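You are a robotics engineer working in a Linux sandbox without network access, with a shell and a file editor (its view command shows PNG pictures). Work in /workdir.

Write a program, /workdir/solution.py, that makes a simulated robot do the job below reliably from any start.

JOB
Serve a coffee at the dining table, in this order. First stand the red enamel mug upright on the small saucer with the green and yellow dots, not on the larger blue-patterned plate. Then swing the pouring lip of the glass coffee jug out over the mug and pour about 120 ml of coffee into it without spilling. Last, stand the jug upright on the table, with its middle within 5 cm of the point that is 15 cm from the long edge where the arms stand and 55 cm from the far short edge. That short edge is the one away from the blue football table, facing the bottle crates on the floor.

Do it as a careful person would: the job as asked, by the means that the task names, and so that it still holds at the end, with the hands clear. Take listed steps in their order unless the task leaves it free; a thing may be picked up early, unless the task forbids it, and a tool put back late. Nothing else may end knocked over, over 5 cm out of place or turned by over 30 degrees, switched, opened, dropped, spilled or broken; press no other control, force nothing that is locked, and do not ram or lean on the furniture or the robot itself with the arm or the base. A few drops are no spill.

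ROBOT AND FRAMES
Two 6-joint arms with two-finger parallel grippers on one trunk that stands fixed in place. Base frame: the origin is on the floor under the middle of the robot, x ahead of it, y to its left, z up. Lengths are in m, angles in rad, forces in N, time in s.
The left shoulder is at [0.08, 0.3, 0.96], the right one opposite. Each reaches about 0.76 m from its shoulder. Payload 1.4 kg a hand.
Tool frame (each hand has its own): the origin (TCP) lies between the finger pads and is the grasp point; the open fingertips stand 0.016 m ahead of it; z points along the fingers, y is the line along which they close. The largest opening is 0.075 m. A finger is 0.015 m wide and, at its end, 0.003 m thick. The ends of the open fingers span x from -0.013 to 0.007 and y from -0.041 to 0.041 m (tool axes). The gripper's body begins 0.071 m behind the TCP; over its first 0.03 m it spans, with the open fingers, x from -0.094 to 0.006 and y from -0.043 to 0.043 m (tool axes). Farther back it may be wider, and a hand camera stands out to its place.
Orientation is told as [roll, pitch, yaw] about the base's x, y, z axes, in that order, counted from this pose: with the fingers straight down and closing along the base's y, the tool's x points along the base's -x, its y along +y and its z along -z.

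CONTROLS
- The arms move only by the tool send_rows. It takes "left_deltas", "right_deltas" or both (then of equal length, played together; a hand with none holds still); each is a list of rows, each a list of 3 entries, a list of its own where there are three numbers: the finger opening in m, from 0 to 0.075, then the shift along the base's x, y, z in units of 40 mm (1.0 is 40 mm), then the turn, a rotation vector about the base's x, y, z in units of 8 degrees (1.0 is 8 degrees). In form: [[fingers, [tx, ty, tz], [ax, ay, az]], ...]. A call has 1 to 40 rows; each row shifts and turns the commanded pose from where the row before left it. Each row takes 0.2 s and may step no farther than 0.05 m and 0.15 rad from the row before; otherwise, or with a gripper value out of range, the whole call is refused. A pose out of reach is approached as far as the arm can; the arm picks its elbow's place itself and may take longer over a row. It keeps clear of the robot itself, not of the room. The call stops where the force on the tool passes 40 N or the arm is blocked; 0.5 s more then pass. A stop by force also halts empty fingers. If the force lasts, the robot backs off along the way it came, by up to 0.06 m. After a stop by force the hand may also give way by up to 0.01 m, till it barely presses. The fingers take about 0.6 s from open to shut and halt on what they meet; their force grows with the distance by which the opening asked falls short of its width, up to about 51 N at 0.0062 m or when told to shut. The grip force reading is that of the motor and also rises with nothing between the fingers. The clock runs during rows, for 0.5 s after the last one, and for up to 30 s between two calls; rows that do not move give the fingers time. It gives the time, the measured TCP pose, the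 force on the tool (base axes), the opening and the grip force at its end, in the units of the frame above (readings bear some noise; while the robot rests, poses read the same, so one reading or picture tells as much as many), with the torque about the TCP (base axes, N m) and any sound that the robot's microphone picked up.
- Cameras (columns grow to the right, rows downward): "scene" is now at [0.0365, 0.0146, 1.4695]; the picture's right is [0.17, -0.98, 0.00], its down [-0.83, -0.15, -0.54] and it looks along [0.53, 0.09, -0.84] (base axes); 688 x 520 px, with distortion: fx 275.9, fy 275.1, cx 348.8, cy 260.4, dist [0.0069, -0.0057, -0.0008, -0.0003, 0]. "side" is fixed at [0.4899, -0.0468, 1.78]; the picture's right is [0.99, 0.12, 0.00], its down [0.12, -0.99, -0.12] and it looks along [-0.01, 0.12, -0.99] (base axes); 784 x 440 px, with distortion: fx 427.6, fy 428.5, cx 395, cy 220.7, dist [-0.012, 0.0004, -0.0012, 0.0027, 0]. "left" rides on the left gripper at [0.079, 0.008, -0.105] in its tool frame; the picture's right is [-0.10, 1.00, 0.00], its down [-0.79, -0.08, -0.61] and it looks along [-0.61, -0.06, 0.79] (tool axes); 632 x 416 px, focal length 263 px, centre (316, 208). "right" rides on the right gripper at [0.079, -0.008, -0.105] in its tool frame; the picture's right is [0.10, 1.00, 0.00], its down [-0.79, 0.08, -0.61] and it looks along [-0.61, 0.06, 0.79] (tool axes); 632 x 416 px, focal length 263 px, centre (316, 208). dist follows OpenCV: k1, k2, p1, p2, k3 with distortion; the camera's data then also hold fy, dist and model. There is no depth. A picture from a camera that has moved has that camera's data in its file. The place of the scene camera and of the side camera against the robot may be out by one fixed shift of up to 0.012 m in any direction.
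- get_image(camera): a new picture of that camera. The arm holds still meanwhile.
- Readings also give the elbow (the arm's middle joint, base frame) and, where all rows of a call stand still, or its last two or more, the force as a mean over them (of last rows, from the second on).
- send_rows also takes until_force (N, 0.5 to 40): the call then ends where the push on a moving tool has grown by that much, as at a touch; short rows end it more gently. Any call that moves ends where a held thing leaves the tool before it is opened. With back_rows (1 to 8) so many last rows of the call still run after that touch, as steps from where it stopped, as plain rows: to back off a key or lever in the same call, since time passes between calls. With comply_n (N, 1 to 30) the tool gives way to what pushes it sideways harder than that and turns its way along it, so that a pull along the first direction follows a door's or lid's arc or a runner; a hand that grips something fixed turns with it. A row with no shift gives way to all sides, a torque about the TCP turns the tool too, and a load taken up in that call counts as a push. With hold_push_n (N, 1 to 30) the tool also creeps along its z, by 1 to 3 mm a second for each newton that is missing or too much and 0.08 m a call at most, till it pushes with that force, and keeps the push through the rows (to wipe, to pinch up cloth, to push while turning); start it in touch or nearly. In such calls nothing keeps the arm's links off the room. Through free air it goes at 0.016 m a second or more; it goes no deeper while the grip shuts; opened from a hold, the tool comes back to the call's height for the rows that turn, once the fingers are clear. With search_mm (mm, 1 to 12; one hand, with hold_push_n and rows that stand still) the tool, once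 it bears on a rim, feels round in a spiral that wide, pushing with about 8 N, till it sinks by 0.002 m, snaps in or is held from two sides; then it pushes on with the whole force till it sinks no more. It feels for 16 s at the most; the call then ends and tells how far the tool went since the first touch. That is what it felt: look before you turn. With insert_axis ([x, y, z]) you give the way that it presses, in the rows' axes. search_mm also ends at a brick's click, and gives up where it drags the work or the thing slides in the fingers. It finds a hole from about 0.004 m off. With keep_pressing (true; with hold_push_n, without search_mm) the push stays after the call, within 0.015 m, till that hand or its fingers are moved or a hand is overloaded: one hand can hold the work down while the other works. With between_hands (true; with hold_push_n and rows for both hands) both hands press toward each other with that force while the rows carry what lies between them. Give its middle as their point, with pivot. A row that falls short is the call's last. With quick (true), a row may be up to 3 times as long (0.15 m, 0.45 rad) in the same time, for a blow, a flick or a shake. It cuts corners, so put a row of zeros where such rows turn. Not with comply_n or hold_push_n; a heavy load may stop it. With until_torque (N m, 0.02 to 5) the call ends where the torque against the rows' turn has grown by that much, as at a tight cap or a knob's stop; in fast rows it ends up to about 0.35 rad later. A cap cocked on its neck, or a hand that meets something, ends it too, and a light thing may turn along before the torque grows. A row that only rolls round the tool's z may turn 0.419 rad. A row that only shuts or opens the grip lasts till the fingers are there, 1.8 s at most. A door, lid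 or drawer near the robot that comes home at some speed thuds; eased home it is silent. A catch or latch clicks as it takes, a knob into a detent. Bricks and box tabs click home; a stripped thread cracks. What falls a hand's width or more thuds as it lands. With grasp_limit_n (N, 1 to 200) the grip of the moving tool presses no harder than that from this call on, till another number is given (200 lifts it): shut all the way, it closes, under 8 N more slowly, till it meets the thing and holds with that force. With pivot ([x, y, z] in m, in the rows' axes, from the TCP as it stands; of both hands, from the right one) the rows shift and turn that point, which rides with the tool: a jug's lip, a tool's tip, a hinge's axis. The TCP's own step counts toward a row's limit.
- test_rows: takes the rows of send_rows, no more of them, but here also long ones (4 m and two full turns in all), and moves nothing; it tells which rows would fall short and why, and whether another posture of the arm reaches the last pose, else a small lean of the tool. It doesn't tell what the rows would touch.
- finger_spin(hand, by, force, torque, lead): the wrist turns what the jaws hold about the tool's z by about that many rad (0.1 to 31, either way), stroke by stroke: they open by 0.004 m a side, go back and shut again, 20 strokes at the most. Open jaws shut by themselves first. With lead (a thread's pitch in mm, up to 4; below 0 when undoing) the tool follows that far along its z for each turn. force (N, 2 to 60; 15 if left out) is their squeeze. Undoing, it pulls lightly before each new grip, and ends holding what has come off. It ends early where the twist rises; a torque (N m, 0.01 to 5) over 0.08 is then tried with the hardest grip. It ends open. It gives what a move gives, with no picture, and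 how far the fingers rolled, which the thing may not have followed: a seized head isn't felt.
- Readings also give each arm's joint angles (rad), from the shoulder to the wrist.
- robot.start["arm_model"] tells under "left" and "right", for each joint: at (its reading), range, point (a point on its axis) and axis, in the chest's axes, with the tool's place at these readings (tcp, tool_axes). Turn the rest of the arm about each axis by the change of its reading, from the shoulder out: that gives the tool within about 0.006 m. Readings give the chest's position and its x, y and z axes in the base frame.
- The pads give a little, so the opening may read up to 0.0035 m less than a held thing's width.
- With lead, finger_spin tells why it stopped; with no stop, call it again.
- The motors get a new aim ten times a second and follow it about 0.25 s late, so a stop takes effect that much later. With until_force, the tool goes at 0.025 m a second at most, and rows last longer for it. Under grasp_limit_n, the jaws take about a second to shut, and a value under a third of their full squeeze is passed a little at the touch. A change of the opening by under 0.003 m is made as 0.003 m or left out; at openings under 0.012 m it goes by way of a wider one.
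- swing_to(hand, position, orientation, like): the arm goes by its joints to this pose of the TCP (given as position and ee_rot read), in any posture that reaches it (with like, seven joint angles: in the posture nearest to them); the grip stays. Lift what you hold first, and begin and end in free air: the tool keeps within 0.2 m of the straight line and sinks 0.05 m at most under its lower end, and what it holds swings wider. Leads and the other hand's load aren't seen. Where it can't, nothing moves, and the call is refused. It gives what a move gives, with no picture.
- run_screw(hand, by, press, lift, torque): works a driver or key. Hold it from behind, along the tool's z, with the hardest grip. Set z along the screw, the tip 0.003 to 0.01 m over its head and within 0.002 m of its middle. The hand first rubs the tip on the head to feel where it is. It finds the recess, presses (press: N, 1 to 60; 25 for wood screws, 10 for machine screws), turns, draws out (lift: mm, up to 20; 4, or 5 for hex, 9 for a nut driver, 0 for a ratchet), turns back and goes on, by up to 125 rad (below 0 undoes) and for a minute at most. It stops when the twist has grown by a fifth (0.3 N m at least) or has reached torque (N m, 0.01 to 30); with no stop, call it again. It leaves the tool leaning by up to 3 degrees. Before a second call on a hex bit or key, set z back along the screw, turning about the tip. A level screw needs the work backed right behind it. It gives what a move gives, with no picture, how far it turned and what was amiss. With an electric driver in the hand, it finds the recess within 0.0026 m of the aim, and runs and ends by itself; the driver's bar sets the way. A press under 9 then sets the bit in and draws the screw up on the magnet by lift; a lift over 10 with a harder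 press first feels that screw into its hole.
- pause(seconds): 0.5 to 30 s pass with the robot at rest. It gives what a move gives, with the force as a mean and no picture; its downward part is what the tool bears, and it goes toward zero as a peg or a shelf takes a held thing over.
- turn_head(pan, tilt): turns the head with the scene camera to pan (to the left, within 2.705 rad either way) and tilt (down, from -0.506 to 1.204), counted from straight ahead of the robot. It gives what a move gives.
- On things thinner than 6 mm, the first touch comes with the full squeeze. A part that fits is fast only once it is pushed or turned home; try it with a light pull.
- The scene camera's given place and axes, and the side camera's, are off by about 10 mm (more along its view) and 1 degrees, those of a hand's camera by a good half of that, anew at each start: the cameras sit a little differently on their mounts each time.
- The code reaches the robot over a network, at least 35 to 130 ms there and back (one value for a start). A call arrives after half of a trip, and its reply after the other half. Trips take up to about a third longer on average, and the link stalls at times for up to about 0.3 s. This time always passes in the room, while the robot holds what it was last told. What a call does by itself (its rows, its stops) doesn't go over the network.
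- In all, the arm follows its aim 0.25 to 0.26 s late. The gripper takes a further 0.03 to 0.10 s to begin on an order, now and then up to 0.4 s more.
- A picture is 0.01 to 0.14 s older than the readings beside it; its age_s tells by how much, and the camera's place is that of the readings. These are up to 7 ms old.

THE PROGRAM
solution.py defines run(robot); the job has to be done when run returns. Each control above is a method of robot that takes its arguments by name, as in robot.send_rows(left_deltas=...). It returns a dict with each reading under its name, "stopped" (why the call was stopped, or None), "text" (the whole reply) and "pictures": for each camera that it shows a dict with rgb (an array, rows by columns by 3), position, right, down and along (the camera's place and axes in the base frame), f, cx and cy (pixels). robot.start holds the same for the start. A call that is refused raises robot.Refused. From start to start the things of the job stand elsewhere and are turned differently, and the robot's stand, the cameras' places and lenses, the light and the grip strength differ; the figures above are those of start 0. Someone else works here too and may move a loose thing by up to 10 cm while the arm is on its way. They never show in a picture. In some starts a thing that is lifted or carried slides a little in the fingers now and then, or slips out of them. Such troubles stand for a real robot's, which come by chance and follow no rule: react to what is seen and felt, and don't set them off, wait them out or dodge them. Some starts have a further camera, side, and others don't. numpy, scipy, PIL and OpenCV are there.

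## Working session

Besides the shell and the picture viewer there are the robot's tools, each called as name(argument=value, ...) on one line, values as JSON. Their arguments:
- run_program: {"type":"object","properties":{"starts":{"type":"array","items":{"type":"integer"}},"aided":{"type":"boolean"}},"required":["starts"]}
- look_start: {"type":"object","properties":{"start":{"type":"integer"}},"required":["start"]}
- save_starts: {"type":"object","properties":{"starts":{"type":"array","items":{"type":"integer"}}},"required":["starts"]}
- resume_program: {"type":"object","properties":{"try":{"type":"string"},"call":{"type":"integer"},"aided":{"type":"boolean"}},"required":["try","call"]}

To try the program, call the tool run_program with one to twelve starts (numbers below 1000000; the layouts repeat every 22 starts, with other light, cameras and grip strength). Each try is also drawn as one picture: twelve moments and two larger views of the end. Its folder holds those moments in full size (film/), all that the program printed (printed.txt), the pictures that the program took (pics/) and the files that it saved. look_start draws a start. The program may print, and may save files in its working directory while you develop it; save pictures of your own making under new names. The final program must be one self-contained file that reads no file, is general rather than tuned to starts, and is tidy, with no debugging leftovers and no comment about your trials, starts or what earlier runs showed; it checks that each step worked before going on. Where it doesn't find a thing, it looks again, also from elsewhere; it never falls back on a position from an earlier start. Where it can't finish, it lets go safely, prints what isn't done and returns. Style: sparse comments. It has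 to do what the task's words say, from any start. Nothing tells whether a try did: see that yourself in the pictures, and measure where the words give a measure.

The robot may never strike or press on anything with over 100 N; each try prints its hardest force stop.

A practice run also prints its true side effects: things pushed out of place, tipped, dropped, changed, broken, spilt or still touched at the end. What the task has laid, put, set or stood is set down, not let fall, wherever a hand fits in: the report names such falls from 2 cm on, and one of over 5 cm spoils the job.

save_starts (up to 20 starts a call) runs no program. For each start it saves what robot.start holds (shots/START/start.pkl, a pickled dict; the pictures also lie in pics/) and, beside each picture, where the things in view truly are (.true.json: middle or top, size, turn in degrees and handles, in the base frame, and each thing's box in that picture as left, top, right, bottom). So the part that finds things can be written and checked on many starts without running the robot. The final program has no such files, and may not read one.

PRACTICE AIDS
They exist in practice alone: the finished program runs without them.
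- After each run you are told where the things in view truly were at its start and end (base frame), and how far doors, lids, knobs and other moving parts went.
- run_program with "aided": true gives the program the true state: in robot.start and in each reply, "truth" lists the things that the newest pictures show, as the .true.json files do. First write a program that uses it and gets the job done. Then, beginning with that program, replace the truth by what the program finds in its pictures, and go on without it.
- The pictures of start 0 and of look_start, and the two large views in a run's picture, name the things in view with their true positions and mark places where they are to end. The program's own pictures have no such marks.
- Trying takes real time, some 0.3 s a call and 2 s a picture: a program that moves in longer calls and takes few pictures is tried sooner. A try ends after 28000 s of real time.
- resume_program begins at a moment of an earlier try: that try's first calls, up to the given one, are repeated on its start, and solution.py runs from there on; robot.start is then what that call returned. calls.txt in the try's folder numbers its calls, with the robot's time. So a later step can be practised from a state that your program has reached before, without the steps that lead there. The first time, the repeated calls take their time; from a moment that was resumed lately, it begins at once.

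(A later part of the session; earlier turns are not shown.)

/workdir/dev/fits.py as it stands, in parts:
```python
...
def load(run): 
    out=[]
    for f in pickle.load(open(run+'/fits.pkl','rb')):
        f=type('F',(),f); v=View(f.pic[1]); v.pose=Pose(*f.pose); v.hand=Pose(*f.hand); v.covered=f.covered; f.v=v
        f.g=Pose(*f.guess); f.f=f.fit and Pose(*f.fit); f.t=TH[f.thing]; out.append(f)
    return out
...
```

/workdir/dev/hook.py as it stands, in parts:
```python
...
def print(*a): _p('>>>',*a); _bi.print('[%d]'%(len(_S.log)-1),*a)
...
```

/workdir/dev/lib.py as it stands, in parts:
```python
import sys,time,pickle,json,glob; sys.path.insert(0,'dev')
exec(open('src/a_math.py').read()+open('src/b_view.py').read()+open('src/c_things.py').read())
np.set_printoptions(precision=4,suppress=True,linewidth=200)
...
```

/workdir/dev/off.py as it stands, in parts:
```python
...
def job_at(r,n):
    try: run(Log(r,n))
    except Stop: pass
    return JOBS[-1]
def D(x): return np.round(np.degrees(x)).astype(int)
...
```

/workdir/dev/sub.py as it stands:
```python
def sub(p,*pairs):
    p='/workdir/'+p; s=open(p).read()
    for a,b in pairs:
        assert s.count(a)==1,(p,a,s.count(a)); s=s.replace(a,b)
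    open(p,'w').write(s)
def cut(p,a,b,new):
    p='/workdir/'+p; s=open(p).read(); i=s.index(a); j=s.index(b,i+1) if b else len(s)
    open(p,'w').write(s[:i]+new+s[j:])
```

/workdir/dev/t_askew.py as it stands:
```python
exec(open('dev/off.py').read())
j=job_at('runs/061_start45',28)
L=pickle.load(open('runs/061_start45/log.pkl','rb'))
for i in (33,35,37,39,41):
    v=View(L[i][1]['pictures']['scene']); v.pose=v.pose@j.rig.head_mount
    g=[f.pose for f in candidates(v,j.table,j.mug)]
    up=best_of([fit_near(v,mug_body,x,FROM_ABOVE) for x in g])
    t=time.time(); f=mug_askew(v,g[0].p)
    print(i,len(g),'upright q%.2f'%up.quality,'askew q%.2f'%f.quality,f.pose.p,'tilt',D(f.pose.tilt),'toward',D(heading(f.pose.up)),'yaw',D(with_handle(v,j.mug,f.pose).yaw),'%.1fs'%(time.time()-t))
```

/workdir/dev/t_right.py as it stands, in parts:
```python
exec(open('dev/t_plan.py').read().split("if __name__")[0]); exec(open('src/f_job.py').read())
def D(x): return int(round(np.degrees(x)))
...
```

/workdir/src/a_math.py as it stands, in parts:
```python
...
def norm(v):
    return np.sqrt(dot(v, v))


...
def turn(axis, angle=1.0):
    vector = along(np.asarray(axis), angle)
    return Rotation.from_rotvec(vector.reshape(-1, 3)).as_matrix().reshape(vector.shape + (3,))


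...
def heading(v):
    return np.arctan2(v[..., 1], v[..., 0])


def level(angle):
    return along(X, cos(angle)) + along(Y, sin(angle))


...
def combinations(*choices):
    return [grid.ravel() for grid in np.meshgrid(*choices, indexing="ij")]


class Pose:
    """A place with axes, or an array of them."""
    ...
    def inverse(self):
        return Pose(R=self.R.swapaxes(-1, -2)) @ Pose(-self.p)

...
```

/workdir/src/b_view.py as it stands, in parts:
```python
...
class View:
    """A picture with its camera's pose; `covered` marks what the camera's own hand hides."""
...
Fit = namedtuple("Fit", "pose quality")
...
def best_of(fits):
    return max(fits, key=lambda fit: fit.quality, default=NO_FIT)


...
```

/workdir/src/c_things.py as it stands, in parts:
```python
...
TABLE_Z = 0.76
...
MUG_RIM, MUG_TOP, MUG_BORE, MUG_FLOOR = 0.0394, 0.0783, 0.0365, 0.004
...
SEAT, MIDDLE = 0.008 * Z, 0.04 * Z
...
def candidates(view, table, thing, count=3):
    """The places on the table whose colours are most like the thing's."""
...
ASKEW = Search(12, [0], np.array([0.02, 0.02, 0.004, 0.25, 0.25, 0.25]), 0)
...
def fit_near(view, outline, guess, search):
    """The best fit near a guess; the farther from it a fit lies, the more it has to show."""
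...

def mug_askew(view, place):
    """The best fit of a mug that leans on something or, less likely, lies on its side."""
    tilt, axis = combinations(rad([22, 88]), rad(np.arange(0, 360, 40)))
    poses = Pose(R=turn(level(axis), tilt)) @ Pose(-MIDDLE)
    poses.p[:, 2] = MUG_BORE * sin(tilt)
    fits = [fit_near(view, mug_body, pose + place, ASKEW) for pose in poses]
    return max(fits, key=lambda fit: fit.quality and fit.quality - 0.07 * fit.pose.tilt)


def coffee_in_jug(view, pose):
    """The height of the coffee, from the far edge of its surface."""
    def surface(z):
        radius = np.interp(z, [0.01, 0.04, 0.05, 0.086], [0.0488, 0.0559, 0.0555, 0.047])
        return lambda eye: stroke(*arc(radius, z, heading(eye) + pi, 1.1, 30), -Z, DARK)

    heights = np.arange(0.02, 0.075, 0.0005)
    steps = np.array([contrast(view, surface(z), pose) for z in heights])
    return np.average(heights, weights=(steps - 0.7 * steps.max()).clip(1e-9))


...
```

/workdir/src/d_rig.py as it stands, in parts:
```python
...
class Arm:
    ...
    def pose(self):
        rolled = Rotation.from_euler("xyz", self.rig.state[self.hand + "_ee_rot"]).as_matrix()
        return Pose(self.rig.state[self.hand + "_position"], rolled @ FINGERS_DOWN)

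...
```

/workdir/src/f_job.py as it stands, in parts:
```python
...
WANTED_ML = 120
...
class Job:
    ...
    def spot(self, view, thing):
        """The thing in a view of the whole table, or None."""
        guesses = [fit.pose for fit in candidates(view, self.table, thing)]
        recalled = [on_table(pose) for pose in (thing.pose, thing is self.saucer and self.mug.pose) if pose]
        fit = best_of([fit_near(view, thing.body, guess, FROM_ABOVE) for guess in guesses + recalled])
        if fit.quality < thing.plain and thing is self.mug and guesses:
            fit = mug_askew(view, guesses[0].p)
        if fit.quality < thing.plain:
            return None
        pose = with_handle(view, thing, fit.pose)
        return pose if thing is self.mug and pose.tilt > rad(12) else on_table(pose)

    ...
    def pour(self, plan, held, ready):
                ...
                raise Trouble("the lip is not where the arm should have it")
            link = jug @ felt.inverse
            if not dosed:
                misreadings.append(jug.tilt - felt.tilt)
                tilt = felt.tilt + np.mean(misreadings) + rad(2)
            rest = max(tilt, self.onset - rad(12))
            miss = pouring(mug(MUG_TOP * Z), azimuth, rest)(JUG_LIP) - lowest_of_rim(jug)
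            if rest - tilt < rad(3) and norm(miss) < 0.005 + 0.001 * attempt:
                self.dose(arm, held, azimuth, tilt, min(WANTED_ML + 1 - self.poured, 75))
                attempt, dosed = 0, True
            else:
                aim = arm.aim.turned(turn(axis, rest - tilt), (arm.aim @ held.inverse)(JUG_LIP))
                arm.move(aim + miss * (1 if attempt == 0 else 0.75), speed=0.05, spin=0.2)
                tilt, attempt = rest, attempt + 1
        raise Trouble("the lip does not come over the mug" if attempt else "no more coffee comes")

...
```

run_program(starts=[45,2,3,5,6,10,11,13], aided=true)

```text
start 45: the program ran to its end; ended at 140 s after 132 calls; force stops 0; side effects: pocillo tipped; picture: runs/063_start45/film.png
truly, at the start (base frame, m): enamel mug middle [0.534, 0.272, 0.799], turned 64.0 degrees; painted saucer middle [0.551, 0.085, 0.772], turned -96.0 degrees; coffee jug middle [0.558, -0.121, 0.812], turned -1.0 degrees; dining table top [0.9, -0.05, 0.76], turned 0.0 degrees; four-six domino middle [0.623, -0.425, 0.765], turned 146.0 degrees; blank-one domino middle [0.628, -0.506, 0.765], turned -111.0 degrees; six-six domino middle [0.702, -0.414, 0.765], turned -169.0 degrees; one-three domino middle [0.71, -0.498, 0.765], turned 95.0 degrees; green chilli sauce bottle middle [0.781, 0.28, 0.837], turned -90.0 degrees; one-two domino middle [0.636, -0.586, 0.765], turned 72.0 degrees; blank-two domino middle [0.785, -0.418, 0.765], turned 143.0 degrees; blue-rimmed glass middle [0.725, 0.57, 0.818], turned 10.0 degrees; two-five domino middle [0.713, -0.583, 0.765], turned 116.0 degrees; two-six domino middle [0.625, -0.668, 0.765], turned 58.0 degrees
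truly, at the end (base frame, m): enamel mug middle [0.502, 0.199, 0.03], turned -9.0 degrees; painted saucer middle [0.551, 0.085, 0.772], turned -96.0 degrees; coffee jug middle [0.558, -0.121, 0.812], turned -1.0 degrees; dining table top [0.9, -0.05, 0.76], turned 0.0 degrees
[13] HARNESS lean at 0.07
[32] HARNESS mug [0.383, 0.145, 0.153] 128.0 22
[42] the mug is not to be seen on the table
[52] the mug is not to be seen on the table
[62] the mug is not to be seen on the table
[72] the mug is not to be seen on the table
[82] the mug is not to be seen on the table
[92] the mug is not to be seen on the table
[102] the mug is not to be seen on the table
[112] the mug is not to be seen on the table
[122] the mug is not to be seen on the table
[132] the mug is not to be seen on the table
[132] Not done: the mug is not on the saucer
[132] Not done: the coffee is not poured
[132] Not done: the jug is not in its place
[132] END cpu 18 ml [] 0

start 2: the program ran to its end; ended at 111 s after 62 calls; force stops 0; side effects: none; picture: runs/063_start2/film.png
truly, at the start (base frame, m): enamel mug middle [0.516, 0.253, 0.799], turned -177.0 degrees; painted saucer middle [0.576, -0.089, 0.772], turned -133.0 degrees; coffee jug middle [0.666, -0.274, 0.812], turned -89.0 degrees; dining table top [0.85, -0.15, 0.76], turned 0.0 degrees; four-six domino middle [0.573, -0.525, 0.765], turned 146.0 degrees; blue-rimmed glass middle [0.675, 0.47, 0.818], turned 10.0 degrees; six-six domino middle [0.652, -0.514, 0.765], turned -169.0 degrees; blank-one domino middle [0.578, -0.606, 0.765], turned -111.0 degrees; one-three domino middle [0.66, -0.598, 0.765], turned 95.0 degrees; blank-two domino middle [0.735, -0.518, 0.765], turned 143.0 degrees; one-two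 domino middle [0.586, -0.686, 0.765], turned 72.0 degrees
truly, at the end (base frame, m): enamel mug middle [0.589, -0.083, 0.807], turned 12.0 degrees; painted saucer middle [0.576, -0.089, 0.772], turned -133.0 degrees; coffee jug middle [0.666, -0.274, 0.812], turned -89.0 degrees; dining table top [0.85, -0.15, 0.76], turned 0.0 degrees; four-six domino middle [0.573, -0.525, 0.765], turned 146.0 degrees; blank-one domino middle [0.578, -0.606, 0.765], turned -111.0 degrees
[13] HARNESS lie toward 144
[32] HARNESS mug [0.573, 0.079, 0.796] 49.0 88
[62] END cpu 18 ml [] 0

start 3: the program ran to its end; ended at 110 s after 64 calls; force stops 0; side effects: none; picture: runs/063_start3/film.png
truly, at the start (base frame, m): enamel mug middle [0.653, 0.267, 0.799], turned 140.0 degrees; painted saucer middle [0.543, -0.04, 0.772], turned 166.0 degrees; coffee jug middle [0.5, -0.261, 0.812], turned -151.0 degrees; dining table top [0.85, -0.15, 0.76], turned 0.0 degrees; four-six domino middle [0.573, -0.525, 0.765], turned 146.0 degrees; blue-rimmed glass middle [0.675, 0.47, 0.818], turned 10.0 degrees; six-six domino middle [0.652, -0.514, 0.765], turned -169.0 degrees; blank-one domino middle [0.578, -0.606, 0.765], turned -111.0 degrees; one-three domino middle [0.66, -0.598, 0.765], turned 95.0 degrees; blank-two domino middle [0.735, -0.518, 0.765], turned 143.0 degrees; one-two domino middle [0.586, -0.686, 0.765], turned 72.0 degrees
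truly, at the end (base frame, m): enamel mug middle [0.526, -0.033, 0.807], turned 127.0 degrees; painted saucer middle [0.543, -0.04, 0.772], turned 166.0 degrees; coffee jug middle [0.5, -0.261, 0.812], turned -151.0 degrees; dining table top [0.85, -0.15, 0.76], turned 0.0 degrees; four-six domino middle [0.573, -0.525, 0.765], turned 146.0 degrees; blank-one domino middle [0.578, -0.606, 0.765], turned -111.0 degrees
[13] HARNESS lie toward 67
[32] HARNESS mug [0.565, 0.115, 0.79] 155.0 88
[64] END cpu 19 ml [] 0

start 5: the program ran to its end; ended at 95 s after 59 calls; force stops 0; side effects: none; picture: runs/063_start5/film.png
truly, at the start (base frame, m): enamel mug middle [0.539, 0.303, 0.799], turned -49.0 degrees; painted saucer middle [0.556, 0.112, 0.772], turned -117.0 degrees; coffee jug middle [0.627, -0.161, 0.812], turned 55.0 degrees; dining table top [0.9, -0.05, 0.76], turned 0.0 degrees; blank-one domino middle [0.628, -0.506, 0.765], turned -111.0 degrees; six-six domino middle [0.702, -0.414, 0.765], turned -169.0 degrees; one-three domino middle [0.71, -0.498, 0.765], turned 95.0 degrees; one-two domino middle [0.636, -0.586, 0.765], turned 72.0 degrees; blank-two domino middle [0.785, -0.418, 0.765], turned 143.0 degrees; blue-rimmed glass middle [0.725, 0.57, 0.818], turned 10.0 degrees; two-five domino middle [0.713, -0.583, 0.765], turned 116.0 degrees; two-six domino middle [0.625, -0.668, 0.765], turned 58.0 degrees
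truly, at the end (base frame, m): enamel mug middle [0.567, 0.105, 0.807], turned -9.0 degrees; painted saucer middle [0.556, 0.112, 0.772], turned -117.0 degrees; coffee jug middle [0.627, -0.161, 0.812], turned 55.0 degrees; dining table top [0.9, -0.05, 0.76], turned 0.0 degrees
[13] HARNESS lean at 0.098
[31] HARNESS mug [0.54, 0.21, 0.818] -27.0 28
[59] END cpu 18 ml [] 0

start 6: the program ran to its end; ended at 125 s after 64 calls; force stops 0; side effects: none; picture: runs/063_start6/film.png
truly, at the start (base frame, m): enamel mug middle [0.62, 0.31, 0.799], turned 22.0 degrees; painted saucer middle [0.525, 0.087, 0.772], turned 150.0 degrees; coffee jug middle [0.556, -0.18, 0.812], turned 146.0 degrees; dining table top [0.85, -0.1, 0.76], turned 0.0 degrees; four-six domino middle [0.573, -0.475, 0.765], turned 146.0 degrees; six-six domino middle [0.652, -0.464, 0.765], turned -169.0 degrees; blank-one domino middle [0.578, -0.556, 0.765], turned -111.0 degrees; blue-rimmed glass middle [0.675, 0.52, 0.818], turned 10.0 degrees; one-three domino middle [0.66, -0.548, 0.765], turned 95.0 degrees; blank-two domino middle [0.735, -0.468, 0.765], turned 143.0 degrees; one-two domino middle [0.586, -0.636, 0.765], turned 72.0 degrees; three-four domino middle [0.736, -0.55, 0.765], turned 100.0 degrees; two-five domino middle [0.663, -0.633, 0.765], turned 116.0 degrees
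truly, at the end (base frame, m): enamel mug middle [0.507, 0.098, 0.807], turned 148.0 degrees; painted saucer middle [0.525, 0.087, 0.772], turned 150.0 degrees; coffee jug middle [0.556, -0.18, 0.812], turned 146.0 degrees; dining table top [0.85, -0.1, 0.76], turned 0.0 degrees; four-six domino middle [0.573, -0.475, 0.765], turned 146.0 degrees; blank-one domino middle [0.578, -0.556, 0.765], turned -111.0 degrees
[13] HARNESS lie toward 109
[15] the mug has been moved
[18] HARNESS lie toward 115
[36] HARNESS mug [0.53, 0.221, 0.79] -160.0 88
[64] END cpu 22 ml [] 0

start 10: the program ran to its end; ended at 102 s after 60 calls; force stops 0; side effects: none; picture: runs/063_start10/film.png
truly, at the start (base frame, m): enamel mug middle [0.643, 0.286, 0.799], turned -29.0 degrees; painted saucer middle [0.544, 0.082, 0.772], turned 98.0 degrees; coffee jug middle [0.593, -0.212, 0.812], turned 74.0 degrees; four-six domino middle [0.623, -0.525, 0.765], turned 146.0 degrees; blue-rimmed glass middle [0.725, 0.47, 0.818], turned 10.0 degrees; six-six domino middle [0.702, -0.514, 0.765], turned -169.0 degrees; blank-one domino middle [0.628, -0.606, 0.765], turned -111.0 degrees; one-three domino middle [0.71, -0.598, 0.765], turned 95.0 degrees
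truly, at the end (base frame, m): enamel mug middle [0.555, 0.074, 0.807], turned 3.0 degrees; painted saucer middle [0.544, 0.082, 0.772], turned 98.0 degrees; coffee jug middle [0.593, -0.212, 0.812], turned 74.0 degrees
[13] HARNESS lie toward 133
[29] HARNESS mug [0.612, 0.234, 0.79] 45.0 88
[60] END cpu 18 ml [] 0

start 11: the program ran to its end; ended at 95 s after 58 calls; force stops 0; side effects: none; picture: runs/063_start11/film.png
truly, at the start (base frame, m): enamel mug middle [0.478, 0.275, 0.799], turned -18.0 degrees; painted saucer middle [0.426, 0.092, 0.772], turned -125.0 degrees; coffee jug middle [0.622, -0.169, 0.812], turned 140.0 degrees; dining table top [0.742, 0.177, 0.76], turned 45.0 degrees; green chilli sauce bottle middle [0.558, 0.361, 0.837], turned -45.0 degrees; citronella candle middle [0.424, 0.495, 0.802], turned 45.0 degrees; blue-rimmed glass middle [0.18, 0.491, 0.818], turned 55.0 degrees; palm basket middle [0.721, 0.199, 0.796], turned 45.0 degrees; tostada middle [0.721, 0.198, 0.783], turned -135.0 degrees; tostada middle [0.72, 0.198, 0.779], turned 45.0 degrees; tostada middle [0.72, 0.199, 0.771], turned -99.0 degrees; four-six domino middle [0.812, -0.284, 0.765], turned -169.0 degrees; painted plate middle [0.622, 0.651, 0.772], turned 120.0 degrees
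truly, at the end (base frame, m): enamel mug middle [0.44, 0.104, 0.807], turned 36.0 degrees; painted saucer middle [0.426, 0.092, 0.772], turned -125.0 degrees; coffee jug middle [0.622, -0.169, 0.812], turned 140.0 degrees; dining table top [0.742, 0.177, 0.76], turned 45.0 degrees; blue-rimmed glass middle [0.18, 0.491, 0.818], turned 55.0 degrees; citronella candle middle [0.424, 0.495, 0.802], turned 45.0 degrees; blue-rimmed glass middle [0.428, 0.739, 0.818], turned -136.0 degrees; green chilli sauce bottle middle [0.558, 0.361, 0.837], turned -45.0 degrees
[13] HARNESS lean at 0.102
[32] HARNESS mug [0.456, 0.196, 0.812] -16.0 26
[58] END cpu 17 ml [] 0

start 13: the program ran to its end; ended at 107 s after 62 calls; force stops 0; side effects: none; picture: runs/063_start13/film.png
truly, at the start (base frame, m): enamel mug middle [0.509, 0.337, 0.799], turned 127.0 degrees; painted saucer middle [0.53, -0.01, 0.772], turned -85.0 degrees; coffee jug middle [0.525, -0.331, 0.812], turned 30.0 degrees; dining table top [0.85, -0.2, 0.76], turned 0.0 degrees; four-six domino middle [0.573, -0.575, 0.765], turned 146.0 degrees; blue-rimmed glass middle [0.675, 0.42, 0.818], turned 10.0 degrees; six-six domino middle [0.652, -0.564, 0.765], turned -169.0 degrees; blank-one domino middle [0.578, -0.656, 0.765], turned -111.0 degrees; blank-two domino middle [0.735, -0.568, 0.765], turned 143.0 degrees; one-three domino middle [0.66, -0.648, 0.765], turned 95.0 degrees
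truly, at the end (base frame, m): enamel mug middle [0.51, -0.005, 0.807], turned 177.0 degrees; painted saucer middle [0.531, -0.011, 0.772], turned -85.0 degrees; coffee jug middle [0.525, -0.331, 0.812], turned 30.0 degrees; dining table top [0.85, -0.2, 0.76], turned 0.0 degrees; four-six domino middle [0.573, -0.575, 0.765], turned 146.0 degrees
[13] HARNESS lean at 0.085
[30] HARNESS mug [0.479, 0.098, 0.803] 162.0 47
[32] no hand can move the mug by its rim
[62] END cpu 24 ml [] 0
```

```bash
cd /workdir && python - <<'EOF'
import pickle
for r,a,b in (('063_start45',26,34),('063_start13',25,32),('063_start5',27,33)):
  L=pickle.load(open('runs/%s/log.pkl'%r,'rb'))
  for i in range(a,b):
    k,d=L[i]; T={t['name']:t for t in d.get('truth',[]) or []}; m=T.get('enamel mug',{})
    print(i,k,d.get('time'),d.get('left_position'),d.get('left_width'),m.get('centre'),m.get('yaw'),m.get('tilt'),d.get('sound'))
EOF
grep -v "  ml" runs/063_start13/trace.txt | cut -c1-200 | tail -32
```

```text
26 send_rows 30.8 [0.4875, 0.2488, 0.8222] 0.04 [0.534, 0.272, 0.799] 64.0 0 None
27 pic None None None [0.534, 0.272, 0.799] 64.0 0 None
28 send_rows 32.8 [0.4878, 0.2485, 0.8222] 0.006 [0.528, 0.275, 0.799] 70.0 1 None
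29 pic None None None [0.528, 0.275, 0.799] 70.0 1 None
30 send_rows 39.1 [0.4979, 0.147, 0.8495] 0.006 [0.537, 0.174, 0.826] 70.0 1 None
31 send_rows 40.7 [0.4987, 0.1466, 0.8498] 0.0359 [0.536, 0.181, 0.82] 71.0 11 None
32 send_rows 42.8 [0.4863, 0.1846, 0.916] 0.0359 [0.383, 0.145, 0.153] 128.0 22 None
33 send_rows 47.5 [0.211, 0.4701, 0.9697] 0.075 [0.502, 0.199, 0.03] -9.0 88 None
25 pic None None None [0.509, 0.337, 0.799] 127.0 0 None
26 send_rows 30.5 [0.4901, 0.3017, 0.8231] 0.0054 [0.505, 0.338, 0.8] 132.0 2 None
27 pic None None None [0.505, 0.338, 0.8] 132.0 2 None
28 send_rows 38.5 [0.4984, 0.053, 0.8503] 0.0054 [0.514, 0.094, 0.825] 132.0 2 None
29 send_rows 40.1 [0.4981, 0.0531, 0.85] 0.0363 [0.502, 0.092, 0.819] 160.0 10 None
30 send_rows 42.2 [0.4719, 0.0779, 0.9218] 0.0363 [0.479, 0.098, 0.803] 162.0 47 None
31 send_rows 46.5 [0.2129, 0.471, 0.9698] 0.075 [0.479, 0.098, 0.803] 162.0 47 None
27 send_rows 30.4 [0.4897, 0.3303, 0.8164] 0.0069 [0.533, 0.299, 0.8] -57.0 2 None
28 pic None None None [0.533, 0.299, 0.8] -57.0 2 None
29 send_rows 36.6 [0.5026, 0.2238, 0.8432] 0.0069 [0.546, 0.192, 0.826] -58.0 2 None
30 send_rows 38.2 [0.5029, 0.2244, 0.8431] 0.036 [0.544, 0.204, 0.821] -34.0 18 None
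31 send_rows 40.3 [0.4898, 0.1904, 0.9133] 0.036 [0.54, 0.21, 0.818] -27.0 28 None
32 send_rows 43.8 [0.211, 0.4717, 0.9699] 0.075 [0.54, 0.21, 0.818] -27.0 28 None
[12 10s] table (0.835 -0.202 0.760 y0 t0) q0.45
[13 10s] survey mug(0.513 0.321 0.760 y126 t0) saucer(0.526 -0.014 0.760 y0 t0) jug(0.505 -0.312 0.760 y120 t0) goal [ 0.567 -0.374] depth 52.4
[13 10s] >>> HARNESS lean at 0.085
[13 10s] shift mug left cost 0.0 dip 50 head -52 -> (0.522 0.071 0.786 y126 t0) True
[15 18s]   see mug q0.80 [7 5 1] y3 t1.3
[19 23s]   see mug q0.73 [0 0 0] y0 t1.2
[22 26s]   see mug q0.52 [0 0 0] y0 t1.1
[25 28s]   see mug q0.38 [-1  0  0] y0 t0.9
[27 30s]   see mug q0.40 [-2  3  1] y1 t2.8
[27 30s] took mug left w 0.0054 off [-4 -3 -1] [ 1. -1. -1.] offset [4 7 2]
[30 42s] carried left w 0.0363 err [ 2 -3 -4] [ 0. -0.  0.] gap 5 F [3.7, -1.7, -1.1]
[30 42s] >>> HARNESS mug [0.479, 0.098, 0.803] 162.0 47
[32 46s] survey mug(0.480 0.057 0.827 y170 t116) saucer(0.526 -0.016 0.760 y0 t0) jug(0.506 -0.312 0.760 y120 t0) goal [ 0.567 -0.374] depth 51.5
[32 46s] shift mug left cost 67.7 dip 34 head -69 -> (0.526 -0.016 0.768 y146 t0) True
[32 46s] >>> no hand can move the mug by its rim
[33 46s] survey mug(0.507 0.068 0.788 y156 t48) saucer(0.526 -0.016 0.760 y0 t0) jug(0.505 -0.312 0.760 y120 t0) goal [ 0.567 -0.374] depth 52.3
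[33 46s] shift mug right cost 0.1 dip 50 head -4 -> (0.526 -0.016 0.768 y164 t0) True
[35 63s]   see mug q0.71 [-4 14 11] y-7 t47.3
[38 66s]   see mug q0.67 [ 1 -3 -1] y0 t47.3
[41 70s]   see mug q0.60 [-1 -1 -1] y-2 t47.2
[43 71s]   see mug q0.43 [-1  0  0] y-1 t47.4
[45 73s]   see mug q0.45 [2 2 0] y3 t47.7
[45 73s] took mug right w 0.0066 off [ 1 -1  0] [ 3. -1. -1.] offset [-3 12  9]
[46 79s] carried right w 0.0039 err [ 2  1 -3] [ 0.  0. -0.] gap 15 F [2.8, 1.4, -2.3]
[48 84s]   see mug q0.72 [  7   0 -26] y-1 t6.7
[48 84s]   see saucer q0.74 [5 9 9] y0 t1.9 [ 0  4 16]
[52 89s]   see mug q0.67 [ 1 -5  0] y0 t2.4
[52 89s]   see saucer q0.76 [0 0 0] y0 t1.7 [ 1 -6  7]
[55 91s]   see mug q0.68 [0 0 0] y0 t1.6
[55 91s]   see saucer q0.75 [0 0 0] y0 t1.9 [-1  0  9]
[62 107s] survey mug(0.528 -0.010 0.768 y179 t0) saucer(0.525 -0.016 0.760 y0 t0) jug(0.506 -0.312 0.760 y120 t0) goal [ 0.567 -0.374] depth 51.5
[62 107s] >>> END cpu 24 ml [] 0
```

View /workdir/runs/063_start45/film.png

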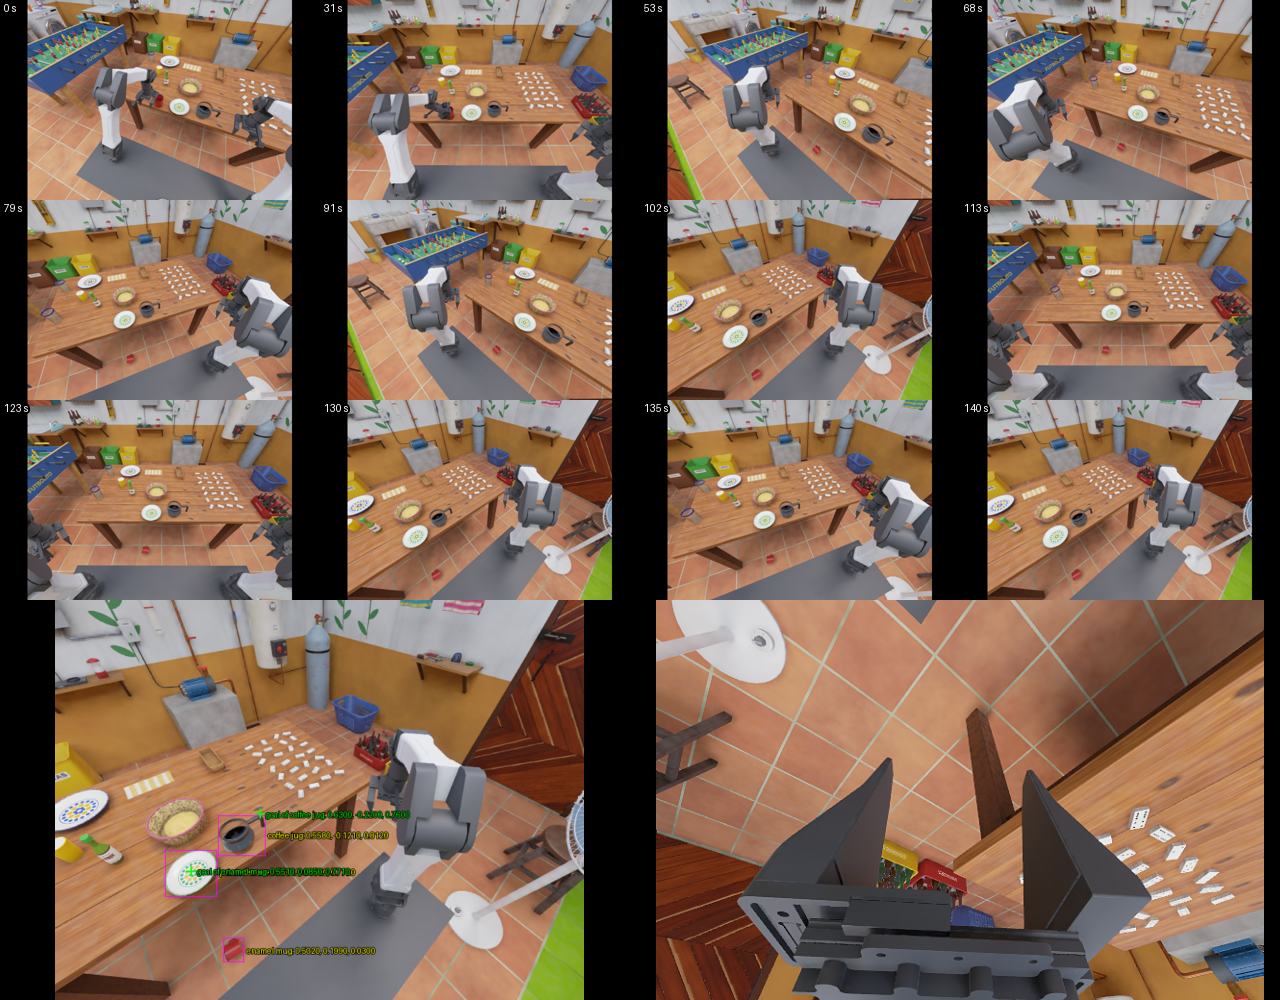

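```bash
cd /workdir && python - <<'EOF'
exec(open('dev/sub.py').read())
sub('src/c_things.py',('rad([22, 88])','rad([20, 45, 88])'),
('''    return max(fits, key=lambda fit: fit.quality and fit.quality - 0.07 * fit.pose.tilt)''',
'''    return best_of([Fit(pose, quality - 0.05 * pose.tilt) for pose, quality in fits if pose and pose.tilt < rad(100)])'''))
sub('src/f_job.py',('''        if fit.quality < thing.plain and thing is self.mug and guesses:
            fit = mug_askew(view, guesses[0].p)
''','''        if fit.quality < thing.plain and thing is self.mug and guesses:
            fit = mug_askew(view, guesses[0].p)
'''))
EOF
python dev/t_askew.py; grep -h "END" runs/05[5-9]*/trace.txt runs/06[0-2]*/trace.txt | sed 's/.*ml//' | tr '\n' ';'; echo; grep -h " survey mug" runs/063*/trace.txt | grep -v "t0) saucer"; python dev/t_lip8.py 055,060,061 "ev('x',jug_mouth)" 2>&1 | tail
```

```text
33 3 upright q0.35 askew q0.61 [0.529 0.187 0.773] tilt 20 toward 91 yaw 71 4.5s
35 3 upright q0.36 askew q0.60 [0.53  0.188 0.772] tilt 20 toward 89 yaw 8 4.6s
37 3 upright q0.34 askew q0.66 [0.53  0.188 0.772] tilt 21 toward 92 yaw 71 4.5s
39 3 upright q0.36 askew q0.59 [0.506 0.183 0.8  ] tilt 91 toward 35 yaw 124 4.2s
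41 3 upright q0.31 askew q0.70 [0.53  0.19  0.773] tilt 20 toward 92 yaw 73 4.6s
 [0, 60] 116; [0, 39, 97] 113; [0, 97] 118; [0, 77] 114; [0, 85] 116; [] 0; [0, 40, 103] 116; [] 0; [0, 83] 128; [0, 67] 116; [0, 8, 72] 114; [0, 94] 114; [0, 74, 105] 122; [0, 78] 116; [0, 98] 115; [0, 89] 118; [0, 89] 116; [0, 92] 115; [0, 48, 106] 116; [0, 74] 118; [0, 49, 110] 117; [] 0; [5, 80] 116; [0, 78] 116; [0, 58] 116; [0, 76] 114; [0, 69] 117; [0, 69] 121; [0, 79, 111] 120; [0, 71] 116;
[31 45s] survey mug(0.634 0.209 0.799 y-131 t88) saucer(0.536 0.093 0.760 y0 t0) jug(0.562 -0.192 0.760 y162 t0) goal [ 0.629 -0.3  ] depth 44.5
[34 46s] survey mug(0.441 0.176 0.777 y-15 t27) saucer(0.426 0.083 0.760 y0 t0) jug(0.611 -0.196 0.760 y-129 t0) goal [ 0.675 -0.139] depth 45.0
[32 46s] survey mug(0.480 0.057 0.827 y170 t116) saucer(0.526 -0.016 0.760 y0 t0) jug(0.506 -0.312 0.760 y120 t0) goal [ 0.567 -0.374] depth 51.5
[33 46s] survey mug(0.507 0.068 0.788 y156 t48) saucer(0.526 -0.016 0.760 y0 t0) jug(0.505 -0.312 0.760 y120 t0) goal [ 0.567 -0.374] depth 52.3
[34 52s] survey mug(0.598 0.041 0.799 y48 t88) saucer(0.579 -0.089 0.760 y0 t0) jug(0.693 -0.274 0.760 y0 t0) goal [ 0.582 -0.322] depth 44.5
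[34 51s] survey mug(0.569 0.079 0.801 y156 t92) saucer(0.548 -0.034 0.760 y0 t0) jug(0.512 -0.277 0.760 y-63 t0) goal [ 0.585 -0.31 ] depth 43.4
[33 44s] survey mug(0.532 0.209 0.774 y-24 t27) saucer(0.554 0.119 0.760 y0 t0) jug(0.602 -0.137 0.760 y144 t0) goal [ 0.613 -0.207] depth 45.6
[38 67s] survey mug(0.559 0.191 0.800 y-164 t91) saucer(0.517 0.088 0.760 y0 t0) jug(0.538 -0.201 0.760 y-123 t0) goal [ 0.567 -0.264] depth 47.7
Traceback (most recent call last):
  File "/workdir/dev/t_lip8.py", line 19, in <module>
    def ev(name,o,S=Search(50,np.array([0.008]*3+[0.05]*3),10),verbose=False,off=0):
                    ~~~~~~^^^^^^^^^^^^^^^^^^^^^^^^^^^^^^^^^^^^
TypeError: Search.__new__() missing 1 required positional argument: 'shakes'
```

```bash
cd /workdir && python - <<'EOF'
exec(open('dev/sub.py').read())
sub('src/f_job.py',('min(WANTED_ML + 1 - self.poured, 75)','min(WANTED_ML + 5 - self.poured, 75)'))
EOF
cat > dev/t_askew2.py <<'EOF'
exec(open('dev/off.py').read())
cases=[('061_start45',[33,35,37,39,41]),('063_start2',[34]),('063_start3',[34]),('063_start5',[33]),('063_start6',[38]),('063_start10',[31]),('063_start11',[34]),('063_start13',[32,33])]
for r,ii in cases:
  j=job_at('runs/'+r,13)
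  L=pickle.load(open('runs/%s/log.pkl'%r,'rb'))
  for i in ii:
    v=View(L[i][1]['pictures']['scene']); v.pose=v.pose@j.rig.head_mount
    g=[f.pose for f in candidates(v,j.table,j.mug)]
    tilt, axis = combinations(rad([20, 45, 88]), rad(np.arange(0, 360, 40)))
    poses = Pose(R=turn(level(axis), tilt)) @ Pose(-MIDDLE)
    poses.p[:, 2] = MUG_BORE * sin(tilt)
    fits = sorted([f for f in [fit_near(v, mug_body, pose + g[0].p, ASKEW) for pose in poses] if f.pose],key=lambda f:-f.quality)
    out=[]
    for f in fits:
        if all(norm(f.pose.up-o.pose.up)>0.4 for o in out): out.append(f)
    T={t['name']:t for t in L[i][1]['truth']}
    print(r,i,'true',T['enamel mug']['tilt'],*['q%.2f t%d>%d eye%.2f z%.3f|'%(f.quality,D(f.pose.tilt),D(heading(f.pose.up)),f.pose.inverse(v.pose.p)[2],f.pose.p[2]-TABLE_Z-MUG_BORE*sin(f.pose.tilt)) for f in out[:3]])
EOF
python dev/t_askew2.py
```

```text
061_start45 33 true 20 q0.67 t91>40 eye-0.48 z0.003| q0.63 t20>91 eye0.62 z-0.000| q0.43 t74>-37 eye-0.03 z-0.011|
061_start45 35 true 20 q0.68 t90>38 eye-0.46 z0.002| q0.62 t20>89 eye0.63 z-0.000| q0.44 t42>-150 eye0.90 z-0.001|
061_start45 37 true 20 q0.67 t21>92 eye0.61 z-0.001| q0.66 t89>44 eye-0.46 z0.002| q0.43 t42>-144 eye0.92 z0.001|
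061_start45 39 true 20 q0.67 t91>35 eye-0.48 z0.004| q0.61 t21>91 eye0.63 z-0.000| q0.43 t43>-153 eye0.91 z-0.003|
061_start45 41 true 20 q0.71 t20>92 eye0.60 z0.000| q0.65 t83>47 eye-0.42 z-0.006| q0.49 t59>20 eye-0.09 z0.006|
063_start2 34 true 88 q0.65 t88>138 eye0.40 z0.002| q0.37 t59>159 eye0.77 z0.006| q0.37 t96>-43 eye-0.37 z0.009|
063_start3 34 true 88 q0.77 t92>65 eye-0.31 z0.004| q0.52 t53>92 eye0.37 z0.003| q0.41 t37>129 eye0.73 z-0.002|
063_start5 33 true 28 q0.70 t99>61 eye-0.50 z0.013| q0.69 t27>116 eye0.65 z-0.001| q0.46 t45>-155 eye0.91 z0.001|
063_start6 38 true 88 q0.73 t91>109 eye-0.02 z0.003| q0.40 t98>-63 eye-0.08 z0.011| q0.34 t105>89 eye-0.36 z0.018|
063_start10 31 true 88 q0.60 t88>134 eye0.28 z0.002| q0.57 t110>113 eye-0.19 z0.031| q0.33 t50>43 eye0.04 z0.001|
063_start11 34 true 26 q0.78 t27>73 eye0.51 z0.000| q0.66 t93>48 eye-0.40 z0.012| q0.42 t102>129 eye-0.01 z0.015|
063_start13 32 true 47 q0.65 t54>0 eye0.08 z0.003| q0.64 t116>73 eye-0.46 z0.034| q0.63 t48>132 eye0.66 z0.002|
063_start13 33 true 47 q0.65 t54>0 eye0.08 z0.004| q0.64 t118>75 eye-0.46 z0.036| q0.64 t48>132 eye0.66 z0.002|
```

```bash
cd /workdir && python - <<'EOF'
exec(open('dev/sub.py').read())
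cut('src/c_things.py','def mug_askew','def coffee_in_jug','''def mug_askew(view, place):
    """The best fit of a mug that leans on something or lies on its side. One that shows its mouth is surer."""
    tilt, axis = combinations(rad([20, 45, 88]), rad(np.arange(0, 360, 40)))
    poses = Pose(R=turn(level(axis), tilt)) @ Pose(-MIDDLE)
    poses.p[:, 2] = MUG_BORE * sin(tilt)
    fits = [fit_near(view, mug_body, pose + place, ASKEW) for pose in poses]
    return best_of([Fit(pose, quality - 0.12 * (pose.inverse(view.pose.p)[2] < 0.2)) for pose, quality in fits if pose])


''')
EOF
python dev/t_askew.py; ./mk dev/hook.py
```

```text
33 3 upright q0.35 askew q0.63 [0.529 0.187 0.773] tilt 20 toward 91 yaw 71 4.4s
35 3 upright q0.36 askew q0.62 [0.53  0.188 0.772] tilt 20 toward 89 yaw 8 4.1s
37 3 upright q0.34 askew q0.67 [0.53  0.188 0.772] tilt 21 toward 92 yaw 71 4.3s
39 3 upright q0.36 askew q0.61 [0.531 0.187 0.773] tilt 21 toward 91 yaw 55 4.4s
41 3 upright q0.31 askew q0.71 [0.53  0.19  0.773] tilt 20 toward 92 yaw 73 4.3s
```

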